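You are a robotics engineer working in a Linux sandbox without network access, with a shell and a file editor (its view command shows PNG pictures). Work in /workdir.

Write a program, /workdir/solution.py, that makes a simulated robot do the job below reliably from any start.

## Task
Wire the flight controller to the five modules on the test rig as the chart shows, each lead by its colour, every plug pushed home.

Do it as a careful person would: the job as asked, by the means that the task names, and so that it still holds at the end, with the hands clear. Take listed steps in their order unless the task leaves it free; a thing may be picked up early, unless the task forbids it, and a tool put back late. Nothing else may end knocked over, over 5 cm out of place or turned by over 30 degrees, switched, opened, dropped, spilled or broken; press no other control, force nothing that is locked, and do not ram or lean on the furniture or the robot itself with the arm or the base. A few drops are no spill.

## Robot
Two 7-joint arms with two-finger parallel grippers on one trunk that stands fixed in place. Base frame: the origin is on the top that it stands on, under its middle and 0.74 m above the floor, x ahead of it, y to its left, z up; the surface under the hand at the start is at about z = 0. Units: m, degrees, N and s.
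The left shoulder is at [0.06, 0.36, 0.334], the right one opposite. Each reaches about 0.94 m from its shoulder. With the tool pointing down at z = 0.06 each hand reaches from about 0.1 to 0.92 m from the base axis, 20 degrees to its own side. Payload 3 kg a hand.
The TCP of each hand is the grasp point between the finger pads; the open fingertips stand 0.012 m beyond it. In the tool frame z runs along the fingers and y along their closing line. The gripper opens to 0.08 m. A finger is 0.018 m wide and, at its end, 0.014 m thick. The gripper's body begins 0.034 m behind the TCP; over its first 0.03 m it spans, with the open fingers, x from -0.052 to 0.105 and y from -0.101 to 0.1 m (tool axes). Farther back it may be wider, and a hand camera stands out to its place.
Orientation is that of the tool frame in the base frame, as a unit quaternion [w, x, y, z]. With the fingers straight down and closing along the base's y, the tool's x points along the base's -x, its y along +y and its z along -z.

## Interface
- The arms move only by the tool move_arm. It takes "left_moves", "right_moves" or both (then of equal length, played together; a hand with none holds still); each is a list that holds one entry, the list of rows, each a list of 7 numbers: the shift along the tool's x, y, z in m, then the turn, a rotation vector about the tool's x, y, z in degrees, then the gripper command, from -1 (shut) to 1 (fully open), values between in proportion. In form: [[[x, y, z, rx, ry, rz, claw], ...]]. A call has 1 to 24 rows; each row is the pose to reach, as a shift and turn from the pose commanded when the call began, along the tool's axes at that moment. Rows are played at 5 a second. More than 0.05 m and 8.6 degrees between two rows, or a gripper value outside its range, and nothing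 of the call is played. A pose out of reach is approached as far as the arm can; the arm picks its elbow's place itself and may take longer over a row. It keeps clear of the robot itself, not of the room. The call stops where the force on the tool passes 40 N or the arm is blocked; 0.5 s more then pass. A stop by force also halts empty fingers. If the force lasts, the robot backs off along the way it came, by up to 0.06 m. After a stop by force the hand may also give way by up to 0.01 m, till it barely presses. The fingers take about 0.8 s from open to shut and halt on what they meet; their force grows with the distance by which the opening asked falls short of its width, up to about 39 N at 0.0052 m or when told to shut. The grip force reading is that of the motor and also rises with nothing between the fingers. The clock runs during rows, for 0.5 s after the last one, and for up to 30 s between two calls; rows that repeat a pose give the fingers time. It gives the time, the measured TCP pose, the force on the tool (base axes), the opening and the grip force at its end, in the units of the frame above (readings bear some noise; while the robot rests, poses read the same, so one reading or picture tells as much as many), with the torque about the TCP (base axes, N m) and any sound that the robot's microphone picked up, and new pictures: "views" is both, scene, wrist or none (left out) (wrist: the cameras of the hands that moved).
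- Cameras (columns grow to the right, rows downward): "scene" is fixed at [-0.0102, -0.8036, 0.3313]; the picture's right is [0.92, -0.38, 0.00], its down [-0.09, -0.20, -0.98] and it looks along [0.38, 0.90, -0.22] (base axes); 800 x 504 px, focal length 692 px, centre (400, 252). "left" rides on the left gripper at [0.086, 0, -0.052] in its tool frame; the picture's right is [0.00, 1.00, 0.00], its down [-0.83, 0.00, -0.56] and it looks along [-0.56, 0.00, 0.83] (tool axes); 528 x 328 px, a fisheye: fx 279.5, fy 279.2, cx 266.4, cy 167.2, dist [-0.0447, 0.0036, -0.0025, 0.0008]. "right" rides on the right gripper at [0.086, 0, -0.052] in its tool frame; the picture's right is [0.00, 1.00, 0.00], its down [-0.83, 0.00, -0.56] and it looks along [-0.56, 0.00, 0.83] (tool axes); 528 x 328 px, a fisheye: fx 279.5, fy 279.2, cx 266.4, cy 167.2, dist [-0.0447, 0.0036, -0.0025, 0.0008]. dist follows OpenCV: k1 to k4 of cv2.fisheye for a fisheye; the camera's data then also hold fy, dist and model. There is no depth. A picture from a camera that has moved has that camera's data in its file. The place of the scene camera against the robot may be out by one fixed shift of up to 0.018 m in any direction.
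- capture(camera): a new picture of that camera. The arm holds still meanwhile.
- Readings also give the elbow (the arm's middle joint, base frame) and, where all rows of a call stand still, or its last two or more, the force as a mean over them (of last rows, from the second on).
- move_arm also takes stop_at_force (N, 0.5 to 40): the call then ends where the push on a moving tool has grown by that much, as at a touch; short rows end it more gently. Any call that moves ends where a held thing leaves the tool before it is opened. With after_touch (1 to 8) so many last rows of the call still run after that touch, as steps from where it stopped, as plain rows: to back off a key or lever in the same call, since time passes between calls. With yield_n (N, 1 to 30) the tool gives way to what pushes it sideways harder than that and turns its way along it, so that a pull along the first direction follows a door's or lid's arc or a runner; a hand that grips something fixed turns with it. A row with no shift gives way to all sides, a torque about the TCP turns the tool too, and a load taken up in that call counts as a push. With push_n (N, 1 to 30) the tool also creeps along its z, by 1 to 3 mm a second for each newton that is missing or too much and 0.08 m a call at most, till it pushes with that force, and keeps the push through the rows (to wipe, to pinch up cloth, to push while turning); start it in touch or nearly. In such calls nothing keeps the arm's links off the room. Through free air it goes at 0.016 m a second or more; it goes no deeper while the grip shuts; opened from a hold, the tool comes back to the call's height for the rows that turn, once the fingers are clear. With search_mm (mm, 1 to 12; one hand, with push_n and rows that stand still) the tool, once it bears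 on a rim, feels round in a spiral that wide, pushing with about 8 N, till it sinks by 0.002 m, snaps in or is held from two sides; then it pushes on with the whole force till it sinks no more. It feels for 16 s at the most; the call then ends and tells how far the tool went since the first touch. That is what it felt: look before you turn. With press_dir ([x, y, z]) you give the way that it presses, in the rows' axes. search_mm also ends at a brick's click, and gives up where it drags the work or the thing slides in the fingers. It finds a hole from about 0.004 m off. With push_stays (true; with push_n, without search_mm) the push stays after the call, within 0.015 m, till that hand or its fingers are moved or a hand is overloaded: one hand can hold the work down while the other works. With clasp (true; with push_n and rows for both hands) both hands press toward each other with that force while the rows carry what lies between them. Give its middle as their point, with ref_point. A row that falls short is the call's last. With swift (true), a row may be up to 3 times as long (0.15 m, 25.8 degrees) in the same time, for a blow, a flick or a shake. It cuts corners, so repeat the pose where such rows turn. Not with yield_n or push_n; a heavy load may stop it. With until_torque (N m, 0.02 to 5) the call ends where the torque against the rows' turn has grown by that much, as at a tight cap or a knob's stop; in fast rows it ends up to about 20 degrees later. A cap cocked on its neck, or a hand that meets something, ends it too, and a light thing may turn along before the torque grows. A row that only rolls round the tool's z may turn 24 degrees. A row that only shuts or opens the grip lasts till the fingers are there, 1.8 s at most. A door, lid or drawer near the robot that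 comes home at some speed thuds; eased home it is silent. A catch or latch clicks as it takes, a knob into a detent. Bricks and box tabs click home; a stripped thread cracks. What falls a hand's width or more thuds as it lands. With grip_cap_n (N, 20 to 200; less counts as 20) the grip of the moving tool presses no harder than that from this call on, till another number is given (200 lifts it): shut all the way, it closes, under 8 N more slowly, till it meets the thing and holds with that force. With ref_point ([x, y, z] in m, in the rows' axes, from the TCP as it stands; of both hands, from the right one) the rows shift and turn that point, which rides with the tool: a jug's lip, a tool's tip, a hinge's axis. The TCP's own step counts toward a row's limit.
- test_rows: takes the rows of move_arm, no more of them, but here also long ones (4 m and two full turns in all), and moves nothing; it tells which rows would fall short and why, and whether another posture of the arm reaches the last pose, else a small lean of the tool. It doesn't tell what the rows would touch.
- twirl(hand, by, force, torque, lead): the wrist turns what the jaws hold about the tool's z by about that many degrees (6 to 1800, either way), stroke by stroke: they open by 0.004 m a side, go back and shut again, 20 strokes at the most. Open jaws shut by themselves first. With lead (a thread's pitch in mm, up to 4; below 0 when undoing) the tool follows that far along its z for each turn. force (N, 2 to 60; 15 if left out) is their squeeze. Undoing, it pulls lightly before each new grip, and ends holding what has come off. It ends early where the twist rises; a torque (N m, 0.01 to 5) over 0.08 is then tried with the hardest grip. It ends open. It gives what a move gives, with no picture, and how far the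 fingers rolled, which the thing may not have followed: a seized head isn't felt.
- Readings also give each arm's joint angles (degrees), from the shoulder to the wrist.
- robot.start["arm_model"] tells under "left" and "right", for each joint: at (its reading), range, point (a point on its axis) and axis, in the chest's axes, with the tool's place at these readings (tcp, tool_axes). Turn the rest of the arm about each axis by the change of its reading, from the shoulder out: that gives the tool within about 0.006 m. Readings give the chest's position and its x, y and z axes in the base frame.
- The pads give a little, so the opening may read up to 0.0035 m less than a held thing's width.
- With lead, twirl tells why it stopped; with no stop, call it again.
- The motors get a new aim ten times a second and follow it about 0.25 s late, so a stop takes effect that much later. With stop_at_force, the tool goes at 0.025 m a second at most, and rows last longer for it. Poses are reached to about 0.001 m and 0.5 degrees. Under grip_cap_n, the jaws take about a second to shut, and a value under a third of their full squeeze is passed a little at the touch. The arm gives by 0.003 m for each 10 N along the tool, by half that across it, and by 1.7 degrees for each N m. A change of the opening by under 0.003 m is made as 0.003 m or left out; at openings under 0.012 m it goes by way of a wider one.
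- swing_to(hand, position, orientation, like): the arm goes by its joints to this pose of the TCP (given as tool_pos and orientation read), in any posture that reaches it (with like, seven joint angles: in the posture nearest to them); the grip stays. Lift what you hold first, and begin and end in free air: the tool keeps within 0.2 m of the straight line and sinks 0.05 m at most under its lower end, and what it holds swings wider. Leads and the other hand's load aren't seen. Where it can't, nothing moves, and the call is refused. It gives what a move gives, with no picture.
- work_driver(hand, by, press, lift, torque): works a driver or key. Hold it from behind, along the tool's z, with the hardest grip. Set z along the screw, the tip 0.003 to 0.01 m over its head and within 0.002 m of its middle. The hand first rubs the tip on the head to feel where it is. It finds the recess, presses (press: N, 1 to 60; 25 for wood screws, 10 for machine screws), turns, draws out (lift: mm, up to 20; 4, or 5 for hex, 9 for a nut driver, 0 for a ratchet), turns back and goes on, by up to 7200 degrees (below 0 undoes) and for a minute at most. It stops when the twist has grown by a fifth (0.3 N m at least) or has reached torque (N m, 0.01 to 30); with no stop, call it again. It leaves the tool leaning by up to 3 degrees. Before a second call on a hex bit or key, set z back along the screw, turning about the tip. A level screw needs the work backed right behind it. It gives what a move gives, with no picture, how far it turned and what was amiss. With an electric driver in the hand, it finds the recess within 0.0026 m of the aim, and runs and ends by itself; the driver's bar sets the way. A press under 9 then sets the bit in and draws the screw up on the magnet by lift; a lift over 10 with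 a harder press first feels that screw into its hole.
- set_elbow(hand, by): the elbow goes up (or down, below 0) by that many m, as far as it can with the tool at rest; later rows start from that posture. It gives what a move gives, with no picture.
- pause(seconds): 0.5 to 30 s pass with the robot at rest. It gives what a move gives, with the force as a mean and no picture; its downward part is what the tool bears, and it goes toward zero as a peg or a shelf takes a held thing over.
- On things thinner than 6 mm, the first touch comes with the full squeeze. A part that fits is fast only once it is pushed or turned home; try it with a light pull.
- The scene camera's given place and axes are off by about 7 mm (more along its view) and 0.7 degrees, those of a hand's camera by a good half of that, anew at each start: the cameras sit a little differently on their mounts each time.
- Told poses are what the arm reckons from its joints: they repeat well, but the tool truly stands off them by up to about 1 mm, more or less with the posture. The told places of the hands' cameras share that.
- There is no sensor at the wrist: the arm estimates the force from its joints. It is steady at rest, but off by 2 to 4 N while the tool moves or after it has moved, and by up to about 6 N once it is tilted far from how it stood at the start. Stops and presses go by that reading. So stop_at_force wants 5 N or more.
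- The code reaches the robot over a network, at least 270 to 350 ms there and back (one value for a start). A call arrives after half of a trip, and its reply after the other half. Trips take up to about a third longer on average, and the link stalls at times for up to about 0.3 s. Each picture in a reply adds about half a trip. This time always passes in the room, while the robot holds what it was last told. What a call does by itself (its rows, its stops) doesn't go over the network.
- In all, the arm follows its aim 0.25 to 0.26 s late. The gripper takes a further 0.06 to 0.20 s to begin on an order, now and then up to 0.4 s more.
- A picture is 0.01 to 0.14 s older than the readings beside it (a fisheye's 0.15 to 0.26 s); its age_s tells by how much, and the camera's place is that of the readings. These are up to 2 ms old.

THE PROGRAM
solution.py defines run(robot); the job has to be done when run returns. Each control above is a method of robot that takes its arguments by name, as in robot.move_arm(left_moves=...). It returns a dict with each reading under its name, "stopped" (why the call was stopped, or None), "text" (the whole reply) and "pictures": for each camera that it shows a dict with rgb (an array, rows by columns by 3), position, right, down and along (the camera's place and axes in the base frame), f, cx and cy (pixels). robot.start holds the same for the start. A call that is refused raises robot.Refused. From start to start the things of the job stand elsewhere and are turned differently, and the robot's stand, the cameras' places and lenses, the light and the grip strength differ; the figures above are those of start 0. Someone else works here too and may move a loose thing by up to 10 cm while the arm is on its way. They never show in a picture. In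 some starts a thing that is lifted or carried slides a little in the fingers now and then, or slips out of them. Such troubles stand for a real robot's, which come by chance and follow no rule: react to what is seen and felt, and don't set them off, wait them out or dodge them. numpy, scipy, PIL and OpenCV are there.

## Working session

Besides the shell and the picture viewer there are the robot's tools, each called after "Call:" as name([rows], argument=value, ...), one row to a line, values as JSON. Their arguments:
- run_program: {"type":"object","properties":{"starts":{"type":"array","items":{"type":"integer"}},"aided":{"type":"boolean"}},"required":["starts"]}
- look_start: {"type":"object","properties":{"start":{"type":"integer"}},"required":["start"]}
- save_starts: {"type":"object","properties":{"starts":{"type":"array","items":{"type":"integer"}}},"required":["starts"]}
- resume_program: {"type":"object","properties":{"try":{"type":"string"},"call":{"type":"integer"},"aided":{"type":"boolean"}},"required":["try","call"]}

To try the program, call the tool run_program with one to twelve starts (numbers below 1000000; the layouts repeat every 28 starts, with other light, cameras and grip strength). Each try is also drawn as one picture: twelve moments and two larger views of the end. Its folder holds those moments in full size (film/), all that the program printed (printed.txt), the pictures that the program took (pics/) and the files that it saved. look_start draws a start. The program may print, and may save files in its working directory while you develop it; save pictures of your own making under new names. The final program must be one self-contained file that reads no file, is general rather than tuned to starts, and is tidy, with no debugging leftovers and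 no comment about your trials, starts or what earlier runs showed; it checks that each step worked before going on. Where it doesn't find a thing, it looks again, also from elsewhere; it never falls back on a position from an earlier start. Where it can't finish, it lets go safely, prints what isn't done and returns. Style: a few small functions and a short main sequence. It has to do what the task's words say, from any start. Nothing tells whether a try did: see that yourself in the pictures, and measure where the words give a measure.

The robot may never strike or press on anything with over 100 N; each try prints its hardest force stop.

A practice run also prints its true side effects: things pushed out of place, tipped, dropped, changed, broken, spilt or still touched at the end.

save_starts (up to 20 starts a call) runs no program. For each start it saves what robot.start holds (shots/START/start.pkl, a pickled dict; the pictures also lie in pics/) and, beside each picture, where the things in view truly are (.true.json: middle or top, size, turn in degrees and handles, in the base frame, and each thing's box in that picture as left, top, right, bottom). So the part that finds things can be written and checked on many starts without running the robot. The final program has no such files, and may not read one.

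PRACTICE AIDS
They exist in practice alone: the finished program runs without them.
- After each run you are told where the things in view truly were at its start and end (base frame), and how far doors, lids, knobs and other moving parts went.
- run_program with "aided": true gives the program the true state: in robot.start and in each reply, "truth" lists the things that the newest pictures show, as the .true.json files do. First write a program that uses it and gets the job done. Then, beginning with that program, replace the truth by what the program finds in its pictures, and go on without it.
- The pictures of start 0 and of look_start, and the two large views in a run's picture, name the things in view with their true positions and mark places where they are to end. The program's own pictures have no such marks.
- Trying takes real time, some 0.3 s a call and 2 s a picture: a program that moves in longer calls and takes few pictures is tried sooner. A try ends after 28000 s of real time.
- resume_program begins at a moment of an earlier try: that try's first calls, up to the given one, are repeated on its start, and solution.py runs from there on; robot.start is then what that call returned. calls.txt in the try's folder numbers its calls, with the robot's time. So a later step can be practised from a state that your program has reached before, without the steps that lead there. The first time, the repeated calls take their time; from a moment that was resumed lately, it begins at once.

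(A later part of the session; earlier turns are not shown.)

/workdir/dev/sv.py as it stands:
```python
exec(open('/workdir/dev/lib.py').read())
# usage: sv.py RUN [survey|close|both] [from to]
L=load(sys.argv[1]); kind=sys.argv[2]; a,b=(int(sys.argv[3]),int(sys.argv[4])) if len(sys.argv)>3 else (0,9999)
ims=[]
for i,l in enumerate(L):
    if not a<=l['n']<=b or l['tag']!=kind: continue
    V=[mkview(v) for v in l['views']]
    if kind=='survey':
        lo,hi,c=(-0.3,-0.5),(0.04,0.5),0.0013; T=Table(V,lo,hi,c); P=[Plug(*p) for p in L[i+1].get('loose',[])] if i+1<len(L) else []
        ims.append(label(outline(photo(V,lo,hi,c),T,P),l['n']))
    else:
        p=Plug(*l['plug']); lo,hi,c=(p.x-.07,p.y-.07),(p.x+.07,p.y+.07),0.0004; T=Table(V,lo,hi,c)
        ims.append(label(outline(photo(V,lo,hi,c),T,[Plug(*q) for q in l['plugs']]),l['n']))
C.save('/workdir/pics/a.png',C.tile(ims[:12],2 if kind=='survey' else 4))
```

```bash
cd /workdir; for s in 28 30 45; do echo == $s; python3 dev/tl.py 015_start$s 30 9999 | sed -E 's/ !reach\([^)]*\)+//g' | cut -c1-230; done; python3 dev/sv.py 015_start44 survey 0 480
```

```text
== 28
37 .......... L0 wrybg y(-147,-90,-3) y(-260,-60,-2) - L/4/0 crowd[0 0.06] !f [51>-264,-60,14 short3 F1,0,1]
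59 .......... L0 wrybg g(-58,-200,-18) g(-220,-100,-9) - L/14/0
82 .......... L0 wrybg w(-128,-7,1) w(-110,-7,0) 6 L/12/0 SNAP8/-22.2
116 ......#... L1 wrybg w(-168,-136,-25) w(-110,-136,-12) 8 L/22/0 SNAP6/-14.3
149 ......#.#. L2 rybg r(-61,101,3) r(-110,101,2) 9~ L/0/0 SNAP7/-15.8 tests-3
186 ......#.## L3 rbyg r(-166,57,86) r(-110,-93,35) 4 L/12/0 SNAP7/-14.8
220 ....#.#.## L4 byg b(-37,4,-0) b(-130,24,-0) 3 R/22/0 crowd[0.31 0] !f [228>-50,11,29 short11 F-4,1,6] => something was in the way of the fi
235 ....#.#.## L4 byg b(-37,4,-1) b(-130,24,-0) 3 R/22/0 crowd[0.28 0] !f heard: pop [244>-48,9,19 short7 F-1,2,3] => something was in the way of the fi
251 ....#.#.## L3 byg b(-39,-2,-9) b(-120,18,-5) 3 p2.5
274 ......#.## L3 rbyg r(-60,45,52) r(-110,-35,26) 4 L/22/-25 held(0.9,5.85,5.4) !f feel4.15 held(0.15,1.05,-14) SNAP5/-18.3
310 ....#.#.## L4 ybg y(-162,-102,-7) y(-210,-82,-3) 7 SWING L/12/0 crowd[0.15 0] !f feel2.38 SNAP5/-14.2
347 ....#.#### L5 ybg y(-83,-4,6) y(-200,-14,3) 2 SWING R/12/0 crowd[0 0.21] e0.01 !f [362>-55,105,75 short86 F-1,-6,0] !f [366>-79,23,130 short41 F4,0,-2] heard: pop heard: thud => the lead held the hand back.
372 ......#### L4 rybg r(-48,-107,-57) r(-110,-107,-28) 4 p2.7
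396 ......#### L4 rbyg r(-65,-102,-25) r(-160,-92,-12) 4 L/12/0 SNAP6/-14
429 ....#.#### L5 ybg y(-11,-137,-0) y(-170,-107,-0) 2 => the yellow plug is no longer where
435 ....#.#### L5 ybg y(-11,-137,-0) y(-170,-107,-0) 2 => the yellow plug is no longer where
441 ....#.#### L5 gby g(-122,-133,20) g(-190,-103,10) 1 L/12/0 crowd[0.29 0.49] e0.025 !f [455>-55,185,75 short176 F5,-6,-2] !f [456>-90,12,22 short11 F6,-5,2] => the lead held the hand back.
464 ....#.#### L5 gyb g(-74,6,19) g(-180,-44,10) 1~ R/12/0 crowd[0.06 0.03] g18.1 held(1.5,8.85,23.8) nohole => the green plug has turned in the f
493 ....#.#### L5 gby g(-103,180,24) g(-110,80,12) 1~ p5.9
517 ....#.#### L5 ygb y(-11,-135,-1) y(-140,-135,-1) 2 => the yellow plug is no longer where
523 ....#.#### L5 ygb y(-13,-135,2) y(-140,-135,1) 2 p0.0 => the fingers did not close on the c
541 ....#.#### L5 ygb y(-11,-136,-2) y(-140,-136,-1) 2 => the yellow plug is no longer where
547 ....#.#### L5 bgy b(-120,21,-7) b(-260,31,-4) 3 R/12/0 SNAP6/-16
579 ...##.#### L6 byg b(-187,249,61) b(-110,189,30) 0 SWING SWING => the blue lead offers no hold. tests-50
657 ...##.#### L6 byg b(-187,249,61) b(-110,189,30) 0 SWING SWING SWING => the blue lead offers no hold. tests-50
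737 ...##.#### L6 byg b(-187,249,61) b(-110,189,30) 0 SWING => the blue lead offers no hold. tests-20
771 ...##.#### L6 byg b(-186,250,62) b(-110,190,31) 0 SWING SWING SWING => the blue lead offers no hold. tests-50
851 ...##.#### L6 byg b(-186,249,61) b(-110,189,30) 0 SWING SWING SWING => the blue lead offers no hold. tests-50
931 ...##.#### L6 byg b(-187,249,61) b(-110,189,30) 0 SWING => the blue lead offers no hold. tests-20
965 ...##.#### L6 gyb g(-67,120,4) g(-110,100,2) 1~ R/12/0 g18.1 held(1.65,8.85,-17.6) !f feel0.22 !f feel0.75 !f feel-0.158 !f feel0.557 SNAP26/-11.5
1053 .#.##.#### L7 gyb g(-82,-141,-53) g(-180,-31,-26) 5 SWING L/22/12 crowd[0.37 0.24] e-0.025 !f [1070>-55,-15,75 short28 F2,-4,1] => the lead held the hand back.
1079 .#.##.#### L7 gby g(-87,-77,-51) g(-180,-27,-26) 5 L/12/12 crowd[0 0.4] g18.1 !f [1091>-120,-75,75 short14 F6,-3,-1] => the lead held the hand back.
1100 .#.##.#### L7 => Not plugged in: GPS module, CAM, R
== 30
 SWING
39 .......... L0 gywrb b(-115,144,-0) b(-190,154,-0) - R/4/0
61 .......... L0 gywrb r(-92,96,-5) r(-220,96,-3) - L/4/0
83 .......... L0 gwyrb w(-91,54,9) w(-240,44,4) - L/4/0
105 .......... L0 gywrb g(-102,-166,-7) g(-110,-146,-4) 1~ L/12/0 SNAP6/-13.1
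139 .#........ L1 gywrb g(-187,-154,-86) g(-130,-34,-35) 5 L/12/0 SNAP6/-12.9
172 .#...#.... L2 wyrb y(-136,-87,-36) y(-160,-47,-18) - L/4/0 crowd[0.09 0] !f [187>-164,-46,14 short4 F0,0,1]
195 .#...#.... L2 wyrb w(-70,-45,17) w(-110,-65,8) 8~ L/4/0 tests-12
236 .#...#.... L2 wyrb w(-110,-65,15) w(-110,-65,7) 8~ L/4/0 tests-12
277 .#...#.... L2 wyrb w(-109,-65,15) w(-110,-65,7) 8~ p2.0
301 .#...#.... L2 ywrb y(-145,36,38) y(-110,36,19) 2 L/12/0 crowd[0.08 0.09] SNAP5/-11.7
332 .##..#.... L3 ywrb y(-129,-25,-54) y(-160,-25,-27) 7 L/12/0 g13.3 => the fingers did not close on the y
350 .##..#.... L3 ywrb y(-130,-25,-54) y(-160,-25,-27) 7 L/12/0 g13.3 => the fingers did not close on the y
368 .##..#.... L3 ywrb y(-130,-26,-54) y(-160,-26,-27) 7 p4.8
392 .##..#.... L3 rwyb r(-194,82,-45) r(-260,132,-22) 9~ R/12/25 crowd[0.18 0.27] [414>-170,-267,75 short79 F1,0,0] !stopped in row 1 (right hand): the arm was blocked (arm nea [418>-168,-186,80 short13 F4,0,-1] !stopped in row 1 
426 ..#..#.... L3 yrw y(-163,-46,-136) y(-160,-36,-35) 7 [427>-50,-46,220 short685 F0,0,-1] L/0/0 !!56N [435>-164,-39,80 short65 F0,1,-2] !f [436>-120,-48,96 short16 F0,3,2] => something was in the way of the fi [441>-30,350,260 s
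442 .##..#.... L3 rbwy r(-159,164,63) r(-200,74,32) 4 [443>-164,780,330 short747 F0,1,1] [458>-50,164,220 short109 F0,1,0] L/12/0 SNAP5/-7.1 [488>-30,350,260 short293 F0,0,0] [489>-30,120,260 short63 F1,2,0] tests-12
489 .##.##.... L4 rwyb r(-162,-179,-44) r(-110,-179,-22) 9 [490>-164,780,330 short689 F-1,1,1] [505>-50,-179,220 short262 F-1,2,0] [520>-50,-179,220 short239 F-1,2,0] [535>-164,780,330 short694 F1,1,1] [550>-50,-179,220 short254 F
555 .##.##.... L4 rbwy r(-161,-180,-44) r(-110,-180,-22) 9 [556>-164,780,330 short819 F-1,1,3] [571>-50,-180,220 short148 F-1,2,1] [586>-50,-180,220 short136 F-1,1,0] [601>-164,780,330 short805 F0,2,0] [616>-50,-180,220 short158 F
621 .##.##.... L4 rwby r(-161,-180,-44) r(-110,-180,-22) 9 [622>-50,-180,220 short116 F-1,3,1] [625>-112,-180,150 short52 F0,2,0] => the red plug is no longer where it [626>-30,350,260 short457 F0,0,0] [627>-30,120,260 short205 F0
627 .##.##.... L4 rwby r(-161,-179,-44) r(-110,-179,-22) 9 [628>-164,780,330 short820 F-2,1,0] [643>-50,-179,220 short147 F-1,3,0] [658>-50,-179,220 short134 F-2,2,0] [673>-164,780,330 short806 F0,0,0] [688>-50,-179,220 short156 F
693 .##.##.... L4 rwby r(-154,-177,-35) r(-110,-177,-17) 9 [694>-164,780,330 short818 F-2,2,1] [709>-50,-177,220 short146 F0,2,1] [724>-50,-177,220 short134 F0,3,0] [739>-164,780,330 short804 F0,1,0] [754>-50,-177,220 short156 F-1
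759 .##.##.... L4 rwby r(-161,-180,-44) r(-110,-170,-22) 9 [760>-50,-180,220 short115 F0,2,1] [763>-111,-180,150 short52 F0,0,4] => the red plug is no longer where it [764>-30,350,260 short457 F0,0,1] [765>-30,120,260 short204 F0,
765 .##.##.... L4 ybrw b(-162,21,-55) b(-230,111,-27) - [766>-164,780,330 short820 F0,0,0] [781>-50,20,220 short59 F0,0,1] L/4/0 crowd[0.43 0.27] !f [795>-233,112,14 short3 F2,0,0] [802>-30,350,260 short207 F0,0,2] [803>-30,120,26
803 .##.##.... L4 yrbw y(-182,-11,-96) y(-180,-11,-35) 7 [804>-50,-11,220 short141 F0,1,2] L/12/0 crowd[0 0.28] !f [816>-55,-135,75 short132 F1,0,1] !f [817>-149,-41,22 short6 F-1,0,1] !!42N [822>-60,-41,220 short145 F0,0,0] => th
825 .##.##.... L4 yrw y(-146,-48,-47) y(-160,-18,-24) 7 [826>-50,-47,220 short115 F0,3,1] !!43N [831>-165,-27,80 short67 F0,0,0] !f [832>-117,-42,101 short7 F0,3,0] => something was in the way of the fi [837>-30,350,260 short355 F
838 .##.##.... L4 rbwy r(-163,-94,-40) r(-120,-104,-20) 9 [839>-164,780,330 short741 F0,1,0] [854>-50,-93,220 short134 F1,2,1] [869>-50,-93,220 short122 F2,2,1] [884>-164,780,330 short726 F0,1,1] [899>-50,-93,220 short148 F-1,0,0]
930 .##.##.... L4 rbwy r(-163,-94,-39) r(-120,-104,-20) 9 [931>-164,780,330 short753 F0,0,1] [946>-50,-93,220 short123 F0,0,2] [961>-50,-93,220 short113 F0,1,1] [976>-164,780,330 short735 F0,2,1] [991>-50,-93,220 short138 F0,3,1] 
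1022 .##.##.... L4 rbwy r(-163,-94,-40) r(-120,-104,-20) 9 [1023>-50,-94,220 short88 F-1,2,0] [1038>-164,780,330 short849 F0,1,2] [1041>-113,-94,150 short122 F2,0,0] [1052>-50,-97,220 short187 F2,0,0] => the red lead offers no hol
1054 .##.##.... L4 yrbw y(-151,-47,-57) y(-160,-37,-28) 7 [1055>-50,-46,220 short45 F-1,1,1] L/12/0 !!51N [1060>-151,-42,80 short50 F-1,1,0] => something was in the way of the fi [1065>-30,350,260 short367 F1,0,1] [1066>-30,120,26
1066 .##.##.... L4 yrbw y(-149,-48,-53) y(-150,-48,-27) 7 [1067>-164,-580,330 short254 F1,-1,-1] SWING L/12/0 !!40N held(0.3,0.3,14.8) nohole nohole nohole !f feel-10.8 held(-0.45,-7.8,6.4) nohole heard: thud => the yellow plug ha
1101 .##.##.... L4 bwry b(-114,246,-1) b(-130,246,-0) 0 R/25/0 SNAP6/-8.4
1133 ###.##.... L5 bwry b(-223,104,-76) b(-240,124,-35) 3 R/12/0 SNAP6/-14.2
1166 ######.... L6 => Not plugged in: VTX, CAMERA, VIDEO
== 45
37 .......... L0 ywrbg w(-57,-29,2) w(-200,-29,1) - L/4/0 !f [51>-204,-29,14 short1 F-2,0,2]
59 .......... L0 ywrbg w(-51,72,-1) w(-190,42,-1) - L/14/0 !f [73>-196,41,15 short0 F0,0,1]
81 .......... L0 ywrbg g(-103,-135,-13) g(-230,-35,-7) - L/4/0 !f [96>-234,-34,14 short7 F0,0,2]
104 .......... L0 ywrbg y(-143,-191,4) y(-110,-181,2) 7 L/12/0 SNAP8/-20.2
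138 .......#.. L1 ywrbg y(-152,-59,40) y(-140,-59,20) 2 L/12/0 crowd[0.01 0] SNAP6/-19
171 ..#....#.. L2 wrbg w(-174,-37,10) w(-260,-17,5) 8 L/22/0 SNAP6/-14.6
203 ..#....##. L3 wrbg w(-175,42,65) w(-180,12,32) 6 L/12/0 SNAP6/-10.1
236 ..#...###. L4 rbg r(-142,92,-30) r(-150,82,-15) 9~ L/12/0 SNAP7/-22.1 tests-12
287 ..#...#### L5 rbg r(-205,0,88) r(-130,-30,35) 4 L/0/0 crowd[0.06 0] !f feel4.83 held(-0,4.05,-2.4) SNAP6/-20.9 tests-3
326 ..#.#.#### L6 bg b(-25,-3,-9) b(-170,-3,-4) 3 SWING p0.0 => the fingers did not close on the c
346 ..#.#.#### L6 bg b(-25,-4,-16) b(-170,-4,-8) 3 SWING p0.0 => the fingers did not close on the c
366 ..#.#.#### L6 bg b(-25,-3,-10) b(-170,-3,-5) 3 SWING p0.0 => the fingers did not close on the c
386 ..#.#.#### L6 gb g(-132,-90,9) g(-170,-90,4) 1 L/12/0 crowd[0.4 0] e-0.035 g3.2 => the fingers did not close on the g
405 ..#.#.#### L6 gb g(-146,-134,50) g(-140,-144,25) 1 L/12/0 SNAP6/-13.8
438 .##.#.#### L7 gb g(-122,-139,-71) g(-180,-39,-35) 5 L/12/0 crowd[0.6 0] SNAP6/-14.7
470 .##.###### L8 b b(-201,233,79) b(-130,233,35) 3 R/12/0 SNAP5/-10.7
501 .######### L9
503 .######### L9 b b(-25,4,-3) b(-200,4,-1) 0 !f [512>-84,0,12 short6 F0,-1,6] => something was in the way of the fi
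519 .######### L9 b b(-31,-3,-115) b(-200,-13,-35) 0 !f [528>-83,0,12 short6 F0,0,2] => something was in the way of the fi
535 .######### L9 b b(-32,-1,-115) b(-210,-1,-35) 0 !f [544>-112,-2,12 short6 F0,0,4] => something was in the way of the fi
551 .######### L9 b b(-32,-1,-115) b(-210,-1,-35) 0 !f [560>-87,-2,12 short6 F1,-2,2] => something was in the way of the fi
567 .######### L9 b b(-32,-2,-112) b(-210,-2,-35) 0 !f [576>-82,-2,12 short7 F0,0,5] => something was in the way of the fi
583 .######### L9 b b(-32,-3,-115) b(-210,-3,-35) 0 !f [592>-116,-3,12 short6 F0,0,4] => something was in the way of the fi
599 .######### L9 b b(-31,-2,-108) b(-200,-12,-35) 0 !f [608>-107,-3,12 short6 F0,0,4] => something was in the way of the fi
615 .######### L9 b b(-32,-1,-115) b(-210,-1,-35) 0 !f [624>-112,-3,12 short6 F0,-1,4] => something was in the way of the fi
631 .######### L9 b b(-32,-1,-114) b(-210,-1,-35) 0 !f [640>-111,-3,12 short6 F-2,0,4] => something was in the way of the fi
647 .######### L9 b b(-32,-1,-114) b(-210,-1,-35) 0 p2.6 !f [658>-156,-3,16 short34 F0,1,1] => the lead held the hand back.
666 .######### L9 b b(-34,1,-124) b(-210,1,-35) 0 !f [675>-84,-1,12 short7 F3,0,5] => something was in the way of the fi
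682 .######### L9 b b(-34,1,-122) b(-210,1,-35) 0 !f [691>-99,-2,12 short3 F0,0,3] => something was in the way of the fi
698 .######### L9 b b(-34,-0,-126) b(-200,-10,-35) 0 !f [707>-111,-4,12 short5 F0,0,5] => something was in the way of the fi
714 .######### L9 b b(-34,-0,-127) b(-200,-0,-35) 0 !f [723>-111,-5,12 short4 F1,0,1] => something was in the way of the fi
730 .######### L9 b b(-34,0,-122) b(-200,0,-35) 0 p2.3 !f [744>-260,42,75 short119 F9,2,-3] !!46N [750>-60,-1,220 short52 F5,0,-12] => the lead held the hand back.
753 .######### L9 => Not plugged in: GPS module.
```

View /workdir/pics/a.png

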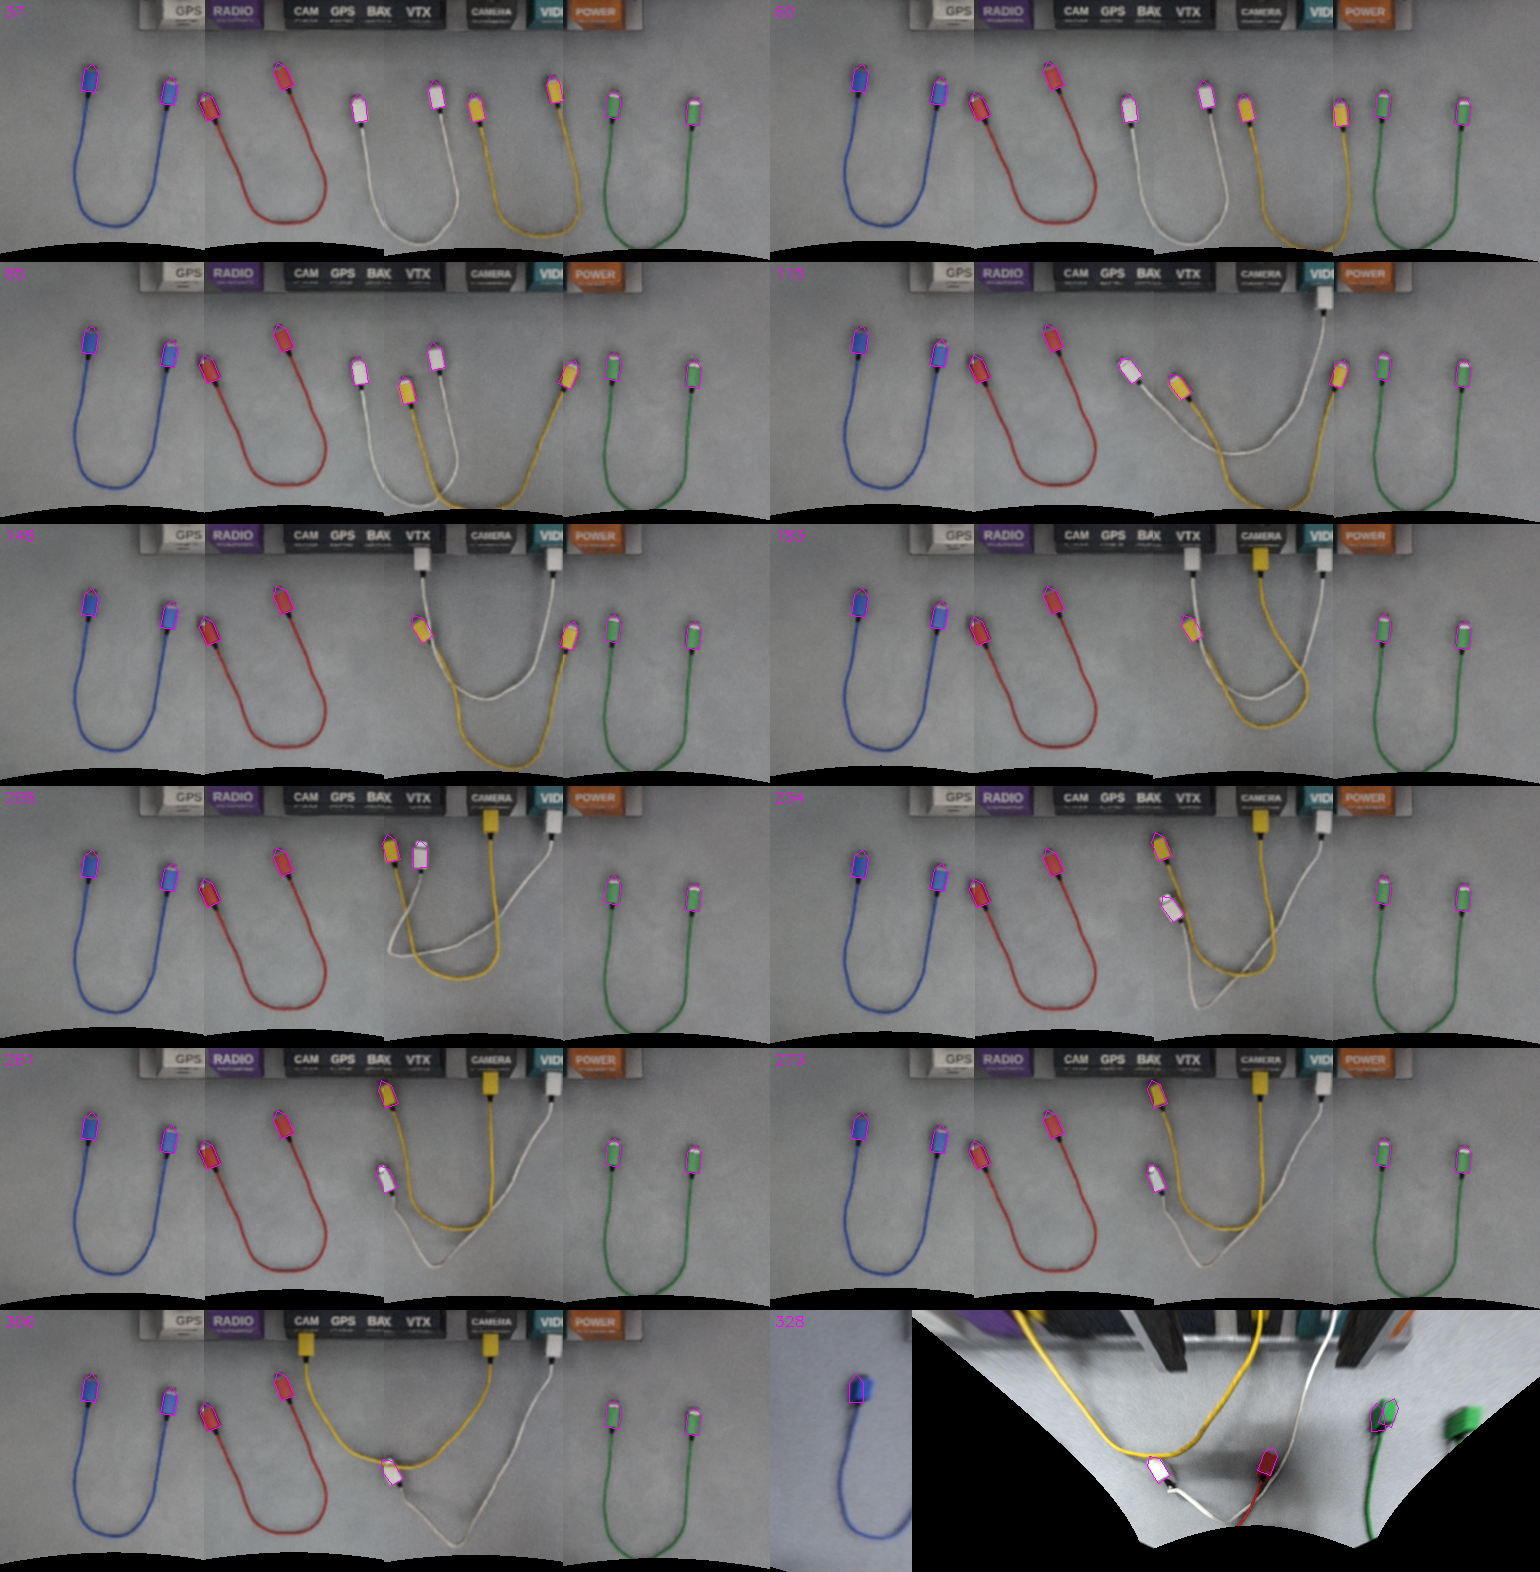

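```bash
cd /workdir && wc -l dev/parts/*.py && cat dev/parts/a_base.py dev/parts/b_arms.py
```

```text
  147 dev/parts/a_base.py
  252 dev/parts/b_arms.py
   87 dev/parts/c_table.py
  288 dev/parts/d_hand.py
  281 dev/parts/e_plan.py
   52 dev/parts/z_dev.py
 1107 total
"""Wires the flight controller to the five modules on the test rig as the chart shows.

All places are in the rig's frame: x points into the sockets, whose faces lie at x = 0,
y to the left and z up from the table. Lengths are in metres, angles in degrees.
"""
from collections import Counter, namedtuple
from contextlib import suppress
from functools import cache
from itertools import combinations, permutations, product

import cv2
import numpy as np
from scipy import ndimage
from scipy.optimize import least_squares
from scipy.spatial.transform import Rotation

SIDES = {"left": 1, "right": -1}
HUES = {"red": 2, "orange": 23, "yellow": 49, "green": 131, "blue": 222, "purple": 270}
LEADS = ("red", "yellow", "green", "blue", "white")

# The rig's sockets from left to right; tilt is how far the hand has to lean back there
# to pass under what stands on the module.
Socket = namedtuple("Socket", "name y tilt")
SOCKETS = (Socket("GPS module", 0.2705, 21), Socket("RADIO", 0.185, 6), Socket("CAM", 0.105, -4),
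           Socket("GPS", 0.065, -4), Socket("BAT", 0.025, -4), Socket("RX", -0.015, -4),
           Socket("VTX", -0.055, -4), Socket("CAMERA", -0.135, -4), Socket("VIDEO", -0.21, 16),
           Socket("POWER", -0.285, -4))
SOCKET_Z = 0.036
RIG_END = 0.33

# A plug's frame lies in the middle of its body, with x toward the metal tip.
HALF_LENGTH, HALF_WIDTH, HALF_HEIGHT = 0.013, 0.009, 0.007
TIP = 0.023
RELIEF_RADIUS = 0.0035
LEAD_LENGTH = 0.37


class Setback(Exception):
    """A step did not work; the job goes on from a new look at the table."""


# ---------------------------------------------------------------- geometry

def frame(position, rotation):
    result = np.eye(4)
    result[:3, :3], result[:3, 3] = rotation, position
    return result


def pose(position, yaw=0.0, pitch=0.0):
    return frame(position, Rotation.from_euler("ZY", [yaw, -pitch], degrees=True).as_matrix())


def tool(position, yaw=0.0, tilt=0.0):
    """Pose of a hand whose fingers point down, leaning ahead by tilt, its camera behind."""
    return pose(position, yaw, tilt) @ np.diag([-1.0, 1, -1, 1])


def moved(start, shift):
    return frame(start[:3, 3] + shift, start[:3, :3])


def apply(transform, points):
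    return np.asarray(points) @ transform[:3, :3].T + transform[:3, 3]


def row_between(start, goal):
    step = np.linalg.inv(start) @ goal
    return np.r_[step[:3, 3], Rotation.from_matrix(step[:3, :3]).as_rotvec(degrees=True)]


def grid(xs, ys, zs=(0.0,)):
    return np.array(list(product(xs, ys, zs)))


def ramp(value, low, high):
    return np.clip((value - low) / (high - low), 0, 1)


def maximise(score, start, spread, count=600, rounds=8):
    """Random search that narrows round the best row; score rates many rows at once."""
    random = np.random.default_rng(0)
    best, spread = np.array(start, float), np.array(spread, float)
    for _ in range(rounds):
        rows = np.vstack([best, best + random.uniform(-1, 1, (count, len(best))) * spread])
        scores = score(rows)
        best, spread = rows[scores.argmax()], spread * 0.6
    return best, scores.max()


# ---------------------------------------------------------------- pictures

class View:
    """A hand camera's picture, white-balanced on the table, and the place it was taken from."""

    def __init__(self, hand, picture):
        self.hand, self.lens, self.masks = hand, picture, {}
        axes = np.stack([picture["right"], picture["down"], picture["along"]], 1)
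        self.told = self.camera = frame(picture["position"], axes)
        rgb = picture["rgb"].astype(np.float32)
        self.rgb = rgb / np.median(rgb[20:200, 100:430].reshape(-1, 3), 0).clip(1)
        value = self.rgb.max(2)
        ground = ndimage.percentile_filter(value[2::4, 2::4], 58, 15)
        self.contrast = value / (cv2.resize(ground, value.shape[::-1]) + 0.01)

    def place(self, rig, mount):
        error = frame(mount[:3], Rotation.from_rotvec(mount[3:]).as_matrix())
        self.camera = np.linalg.inv(rig) @ self.told @ error
        return self

    def pixels(self, points):
        x, y, z = np.moveaxis(apply(np.linalg.inv(self.camera), points), -1, 0)
        radius = np.hypot(x, y) + 1e-12
        angle = np.arctan2(radius, z)
        scale = angle * np.polyval([*self.lens["dist"][::-1], 1], angle ** 2) / radius
        return np.stack([self.lens["cx"] + self.lens["f"] * scale * x,
                         self.lens["cy"] + self.lens["fy"] * scale * y], -1)

    def sample(self, image, points):
        u, v = np.moveaxis(self.pixels(points), -1, 0)
        return ndimage.map_coordinates(image, [v, u], order=1)

    def sees(self, points):
        """Whether the points are in the picture and not behind the open fingers."""
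        u, v = np.moveaxis(self.pixels(points), -1, 0)
        off = abs(u - self.lens["cx"])
        return (off < 225) & (v > 2) & (v < np.where(off < 65, 290, 220))

    def mask(self, colour):
        """How much each pixel looks like this colour, from 0 to 1."""
        if colour not in self.masks:
            hue, saturation, value = cv2.split(cv2.cvtColor(self.rgb, cv2.COLOR_RGB2HSV))
            if colour in HUES:
                off = abs((hue - HUES[colour] + 180) % 360 - 180)
                wide = 1.8 if colour in ("green", "blue") else 1
                mask = (ramp(off / wide, 17, 10) * ramp(saturation, 0.2, 0.4)
                        * ramp(value, 0.15, 0.3))
            elif colour == "white":
                mask = ramp(self.contrast, 1.12, 1.33) * ramp(saturation, 0.3, 0.18)
            elif colour == "pale":
                mask = ramp(value, 0.4, 0.65) * ramp(saturation, 0.35, 0.22)
            else:
                mask = ramp(self.contrast, 0.6, 0.35)
            self.masks[colour] = mask.astype(np.float32)
        return self.masks[colour]


# ---------------------------------------------------------------- arms

class Arms:
    """Moves the hands in the rig's frame and keeps the newest readings."""

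    def __init__(self, robot):
        self.robot, self.reading = robot, robot.start
        self.rig = np.eye(4)
        self.mounts = {hand: np.zeros(6) for hand in SIDES}
        self.openings = {hand: 0.08 for hand in SIDES}
        self.latched = 0

    def keep(self, reading):
        """Takes a new reading and counts the plugs heard to snap home or pop out."""
        self.reading = reading
        sounds = " ".join(line for line in reading["text"].splitlines() if line.startswith("heard"))
        self.latched += sounds.count("snap") - sounds.count("pop")

    def at(self, hand):
        turn = Rotation.from_quat(np.roll(self.reading[hand + "_orientation"], -1))
        return np.linalg.inv(self.rig) @ frame(self.reading[hand + "_tool_pos"], turn.as_matrix())

    def force(self, hand):
        return self.reading[hand + "_ft_force"] @ self.rig[:3, :3]

    def width(self, hand):
        return self.reading[hand + "_grip_width"]

    def moves(self, rows):
        return {hand + "_moves": [[[*map(float, row), self.openings[hand] / 0.04 - 1]
                                   for row in rows[hand]]] for hand in rows}

    def play(self, rows, views="none", **options):
        """Plays rows of shifts and turns; tells whether they ran to their end."""
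        self.keep(self.robot.move_arm(**self.moves(rows), views=views, **options))
        return not self.reading["stopped"]

    def move(self, goals, step=0.04, rest=0, **options):
        """Takes hands to their goals along straight lines; tells whether they got there."""
        for _ in range(6):
            ways = {hand: row_between(self.at(hand), goal) for hand, goal in goals.items()}
            count = int(max(max(np.linalg.norm(way[:3]) / step, np.linalg.norm(way[3:]) / 8)
                            for way in ways.values())) + 1
            shares = np.minimum(np.arange(1, count + rest + 1) / count, 1)[:24, None]
            if not self.play({hand: shares * way for hand, way in ways.items()}, **options):
                return False
            if shares[-1] == 1:
                break
        misses = [row_between(self.at(hand), goal) for hand, goal in goals.items()]
        return all(np.linalg.norm(m[:3]) < 0.012 and np.linalg.norm(m[3:]) < 3 for m in misses)

    def shift(self, hand, way, step=0.02, rest=0, **options):
        """Shifts the hand's commanded pose, whatever presses on it."""
        row = np.r_[way @ self.at(hand)[:3, :3], 0, 0, 0]
        count = int(np.linalg.norm(way) / step) + 1
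        shares = np.minimum(np.arange(1, count + rest + 1) / count, 1)[:, None]
        return self.play({hand: shares * row}, **options)

    def grip(self, hand, opening):
        self.openings[hand] = opening
        self.play({hand: np.zeros((4, 6))})

    def look(self, goals, **options):
        """Moves the hands, lets them settle and gives their cameras' views."""
        self.move(goals, rest=3, views="wrist", **options)
        return [View(hand, self.reading["pictures"][hand]).place(self.rig, self.mounts[hand])
                for hand in goals]

    def reaches(self, hand, poses):
        rows = [row_between(self.at(hand), goal) for goal in poses]
        return "every row is in reach" in self.robot.test_rows(**self.moves({hand: rows}))["text"]

    def aside(self, hand):
        return np.linalg.inv(self.rig) @ tool([0.3, 0.68 * SIDES[hand], 0.33])

    def take_turn(self, hand, y):
        """Brings one hand high above the table at y and the other out of its way."""
        for other in SIDES:
            self.unwind(other)
        goals = {other: self.aside(other) for other in SIDES}
        goals[hand] = tool([-0.05, np.clip(y, -0.25, 0.25), 0.22])
        self.move(goals)
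        for other in SIDES:
            self.raise_elbow(other)

    def raise_elbow(self, hand):
        """Keeps the arm from winding itself up over many moves."""
        self.keep(self.robot.set_elbow(hand=hand, by=0.3))

    def unwind(self, hand):
        """Swings an arm that has wound itself up back to its plain posture, off to the side."""
        joints = self.reading[hand + "_joint angles"]
        if abs(joints[2]) > 80 or abs(joints[4]) > 100:
            self.move({hand: self.aside(hand)})
            with suppress(self.robot.Refused):
                self.keep(self.robot.swing_to(hand=hand, position=[0.3, 0.68 * SIDES[hand], 0.33],
                                              orientation=[0, 0, 1, 0], like=[-55, -31, 0, 149, 0, 61, -57]))


# ---------------------------------------------------------------- the rig

def socket_place(index):
    return np.array([0, SOCKETS[index].y, SOCKET_Z])


def largest_patch(mask, least, bridge=1):
    patches, _ = ndimage.label(ndimage.binary_closing(mask > 0.5, np.ones((bridge, 1))))
    sizes = np.bincount(patches.ravel(), minlength=2)[1:]
    return patches == sizes.argmax() + 1 if sizes.max() >= least else None


def spot_module(views, colour):
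    """Where on the table the module of this colour stands, roughly, or None."""
    x, y = np.meshgrid(np.arange(0.2, 0.6, 0.003), np.arange(-0.65, 0.65, 0.003))
    points = np.stack([x, y, np.full_like(x, 0.045)], -1)
    masks = [view.sample(view.mask(colour), points) * view.sees(points) for view in views]
    patch = largest_patch(max(masks, key=np.sum), 150)
    return None if patch is None else points[patch, :2].mean(0)


def find_rig(arms):
    """Places the rig roughly by its purple RADIO and orange POWER modules."""
    arms.rig = np.eye(4)
    arms.move({hand: frame([*arms.at(hand)[:2, 3], 0.37], arms.at(hand)[:3, :3]) for hand in SIDES})
    radio, power = SOCKETS[1].y, SOCKETS[9].y
    for x, y in ((0.34, -0.05), (0.36, 0.03), (0.36, -0.14), (0.26, -0.05), (0.42, -0.05)):
        views = arms.look({"left": tool([x, y + radio, 0.3]), "right": tool([x, y + power, 0.3])})
        purple, orange = spot_module(views, "purple"), spot_module(views, "orange")
        if purple is None or orange is None:
            continue
        span = purple - orange
        if abs(np.linalg.norm(span) - (radio - power)) < 0.03:
            middle = pose([*(purple + orange) / 2, 0], np.degrees(np.arctan2(-span[0], span[1])))
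            arms.rig = middle @ pose([-0.018, -(radio + power) / 2, 0])
            note("rough", views=views, place=arms.rig[:2, 3], x=x, y=y)  # DEV
            return
    raise Setback("the rig was not found")


def find_socket(view, place, reach):
    """Where a socket's hole and bright rim show on the rig's face, near place, or None."""
    cell = 0.00025
    u, v = view.pixels(place)
    scale = np.linalg.norm(view.pixels(place + cell * np.eye(3)[1:]) - (u, v), axis=1)
    if not (15 < u < 513 and 8 < v < 318) or scale.min() < 0.17:
        return None
    extra = round(reach / cell)
    y, z = np.meshgrid(np.arange(-35 - extra, 36 + extra) * cell,
                       np.arange(-19 - extra, 20 + extra) * cell)
    face = view.sample(view.rgb.mean(2), place + np.stack([0 * y, y, z], -1))
    outside = np.maximum(abs(y) - 0.0064, abs(z) - 0.00265)[extra:-extra, extra:-extra]
    rim, wall = (ramp(outside - edge, -cell / 2, cell / 2) for edge in (0, 0.0009))
    patterns = [ndimage.gaussian_filter(rim + (shade - 1) * wall, 0.75 / scale[::-1])
                for shade in (0, 0.25, 0.5, 1)]
    match = np.max([cv2.matchTemplate(face, pattern.astype(np.float32), cv2.TM_CCOEFF_NORMED)
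                    for pattern in patterns], 0)
    j, i = np.unravel_index(match.argmax(), match.shape)
    if match[j, i] < 0.75 or min(i, j) == 0 or max(i, j) == 2 * extra:
        return None
    peaks = [(a - c) / (2 * (a - 2 * b + c)) for a, b, c in (match[j, i - 1:i + 2], match[j - 1:j + 2, i])]
    return place + np.array([0, i + peaks[0] - extra, j + peaks[1] - extra]) * cell


def fit_rig(arms, views, reaches):
    """Fits the rig's place and the way each camera sits on its hand to views of the sockets."""
    rough = arms.rig

    def adopt(values):
        arms.rig = rough @ pose([values[0], values[1], 0], np.degrees(values[2]))
        arms.mounts = dict(zip(SIDES, values[3:].reshape(2, 6)))
        for view in views:
            view.place(arms.rig, arms.mounts[view.hand])

    def misses(values):
        adopt(values)
        pixels = [view.pixels(place) - pixel for view, place, pixel in sightings]
        return np.r_[np.ravel(pixels), values[3:] * np.tile(np.repeat([75, 43], 3), 2)]

    values = np.concatenate([np.zeros(3), *arms.mounts.values()])
    for reach in reaches:
        adopt(values)
        sightings = [(view, place, view.pixels(found))
                     for view, place in product(views, map(socket_place, range(len(SOCKETS))))
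                     if (found := find_socket(view, place, reach)) is not None]
        values = least_squares(misses, values, loss="soft_l1", f_scale=0.5, x_scale=0.001).x
    good = np.linalg.norm(misses(values)[:-12].reshape(-1, 2), axis=1) < 1.5
    counts = Counter(sighting[0].hand for sighting, fits in zip(sightings, good) if fits)
    note("calibrated", values=values * 1000, counts=counts, total=len(good), rig=arms.rig, mounts=arms.mounts, views=views)  # DEV
    if counts[views[-1].hand] < 10:
        raise Setback("the sockets were not found")


def calibrate(arms):
    """Each hand views the sockets from afar and then from as near as a plug will be held."""
    views = []
    for hand, side in SIDES.items():
        arms.take_turn(hand, 0)
        for x, y, z, yaw, tilt in ((-0.075, 0.03, 0.2, 0, -10), (-0.13, 0.2, 0.1, -35, 10),
                                   (-0.065, 0.22, 0.09, 0, 20), (-0.13, 0, 0.1, 35, 10),
                                   (-0.15, 0, 0.12, 0, 25), (-0.07, 0.02, 0.09, 0, 15)):
            views += arms.look({hand: tool([x, -side * y, z], -side * yaw, tilt)})
        fit_rig(arms, views, (0.018, 0.008, 0.003))
        for index, tilt in ((4, 22), (4 + side, 12), (4 + 2 * side, 22)):
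            place = socket_place(index) + [-0.022, 0, 0.008]
            views += arms.look({hand: tool(place, 0, tilt)}, step=0.02)
        fit_rig(arms, views, (0.003,))
        arms.move({hand: tool([-0.06, 0, 0.1], 0, 15)})
        arms.move({hand: tool([-0.06, 0, 0.24])})


# ---------------------------------------------------------------- the chart

def chart_colours(view):
    """The colours of the ten lines under the chart's boxes, from left to right, or None."""
    def on_chart(y, up):
        return np.stack([0.11 + 0.585 * up, y, 0.81 * up], -1)

    y, up = np.meshgrid(np.arange(-0.32, 0.32, 0.001), np.arange(0.14, 0.34, 0.001))
    feet = []
    for colour in ("purple", "orange"):
        box = largest_patch(view.sample(view.mask(colour), on_chart(y, up)), 400, 15)
        if box is None:
            return None
        feet.append([y[box].mean(), np.percentile(up[box], 2)])
    share, below = np.meshgrid(np.arange(-0.23, 1.07, 0.002), np.linspace(0.007, 0.013, 7))
    line = feet[0] + share[..., None] * np.subtract(feet[1], feet[0])
    strip = on_chart(line[..., 0], line[..., 1] - below)
    shade = view.sample(view.rgb.min(2), strip).mean(0)
    ink = shade < 0.88 * ndimage.percentile_filter(shade, 80, 61)
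    lines, _ = ndimage.label(ndimage.binary_closing(ink, np.ones(13)))
    colours = []
    for part, in ndimage.find_objects(lines):
        shares = {c: view.sample(view.mask(c), strip[:, part]).mean() for c in LEADS if c in HUES}
        colours.append(max(shares, key=shares.get) if max(shares.values()) > 0.2 else "white")
    note("chart", colours=colours, views=[view])  # DEV
    if sorted(colours[2:7]) == sorted(colours[:2] + colours[7:]) == sorted(LEADS):
        return colours
    return None


def read_chart(arms):
    """The colour of the lead that the chart shows for each socket."""
    for hand, y, z in (("right", 0, 0.32), ("right", -0.04, 0.3), ("left", 0, 0.32),
                       ("left", 0.05, 0.3), ("right", 0.08, 0.35), ("left", -0.08, 0.35)):
        arms.take_turn(hand, y)
        wiring = chart_colours(*arms.look({hand: tool([0.02, y, z], 0, 26)}))
        arms.move({hand: tool([-0.06, y, 0.26])})
        if wiring:
            return wiring
    raise Setback("the chart could not be read")
```

```bash
cd /workdir && cat dev/parts/c_table.py
```

```text
# ---------------------------------------------------------------- plugs on the table

Plug = namedtuple("Plug", "colour x y heading score z", defaults=(0.0, HALF_HEIGHT))

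BODY = grid(np.linspace(-0.0115, 0.0115, 9), np.linspace(-0.0075, 0.0075, 6))
AROUND = np.vstack([grid(np.linspace(-0.012, 0.012, 9), (-0.0115, 0.0115)),
                    grid((-0.0155, 0.0155), (-0.008, -0.0065, 0.0065, 0.008))])
RELIEF = grid((-0.0155, -0.017, -0.0185), (-0.001, 0.001))
CORD = grid((-0.024, -0.027, -0.030), (-0.001, 0.001))


def laid(rows, points):
    """The points of a plug's frame on the table, for each row of x, y and heading."""
    rows = np.atleast_2d(rows)
    turned = np.exp(1j * np.radians(rows[:, 2:])) * (points[:, 0] + 1j * points[:, 1])
    return np.stack([rows[:, :1] + turned.real, rows[:, 1:2] + turned.imag], -1)


def other_than(colour):
    return [other for other in LEADS if other != colour]


class Table:
    """A map of the colours on the table, put together from views that look down."""

    def __init__(self, views, low, high, cell):
        self.low, self.cell = np.array(low), cell
        x, y = np.meshgrid(*(np.arange(a, b, cell) for a, b in zip(low, high)), indexing="ij")
        points = np.stack([x, y, np.full_like(x, HALF_HEIGHT)], -1)
        distance = np.array([np.where(view.sees(points), abs(y - view.camera[1, 3]), np.inf)
                             for view in views])
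        open_table = np.isfinite(distance.min(0)) & ((x < -0.012) | (abs(y) > RIG_END + 0.03))
        nearest = distance.argmin(0)
        self.maps = {colour: open_table * np.choose(
            nearest, [view.sample(view.mask(colour), points) for view in views])
            for colour in (*LEADS, "black")}

    def read(self, colour, places):
        cells = np.moveaxis((places - self.low) / self.cell, -1, 0)
        return ndimage.map_coordinates(self.maps[colour], cells, order=1)

    def likeness(self, colour, rows):
        def share(name, points):
            return self.read(name, laid(rows, points)).mean(1)
        return (share(colour, BODY) - 0.7 * share(colour, AROUND)
                + 0.25 * share("black", RELIEF) + 0.15 * share(colour, CORD))

    def plugs(self, colour):
        """The loose plugs of a colour, the clearest first."""
        filled = ndimage.uniform_filter(self.maps[colour], round(0.018 / self.cell))
        found = []
        for _ in range(5):
            peak = np.unravel_index(filled.argmax(), filled.shape)
            if filled[peak] < 0.5:
                break
            start = [*(self.low + np.array(peak) * self.cell), 0]
            fits = [maximise(lambda rows: self.likeness(colour, rows), np.add(start, [0, 0, turn]),
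                             [0.008, 0.008, 50], 200) for turn in (0, 90, 180, -90)]
            (x, y, heading), score = max(fits, key=lambda fit: fit[1])
            if score > 0.6 and all(np.hypot(x - p.x, y - p.y) > 0.015 for p in found):
                found.append(Plug(colour, x, y, (heading + 180) % 360 - 180, score))
            cv2.circle(filled, (int(peak[1]), int(peak[0])), round(0.016 / self.cell), 0, -1)
        return sorted(found, key=lambda plug: -plug.score)

    def taken(self, places, colours):
        return np.max([self.read(colour, places) for colour in colours], 0).mean(-1)

    def clutter(self, plug, points, colours=LEADS):
        """The share of these points of the plug's frame that leads lie on."""
        return self.taken(laid(plug[1:4], points)[0], colours)

    def cord(self, plug):
        """Places along the cord behind a plug, 4 mm apart, headed toward the plug."""
        ahead = grid(np.arange(-0.016, 0, 0.004), (-0.001, 0, 0.001))
        turns = np.arange(-20, 21, 4)
        row, trail = np.r_[laid(plug[1:4], grid((-0.018,), (0,)))[0, 0], plug.heading], []
        for _ in range(20):
            rows = row + np.outer(turns, [0, 0, 1])
            scores = self.read(plug.colour, laid(rows, ahead)).mean(1) - 0.003 * abs(turns)
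            if scores.max() < 0.15:
                break
            row = rows[scores.argmax()]
            row[:2] = laid(row, grid((-0.004,), (0,)))[0, 0]
            trail.append(Plug(plug.colour, *row))
        return trail
```

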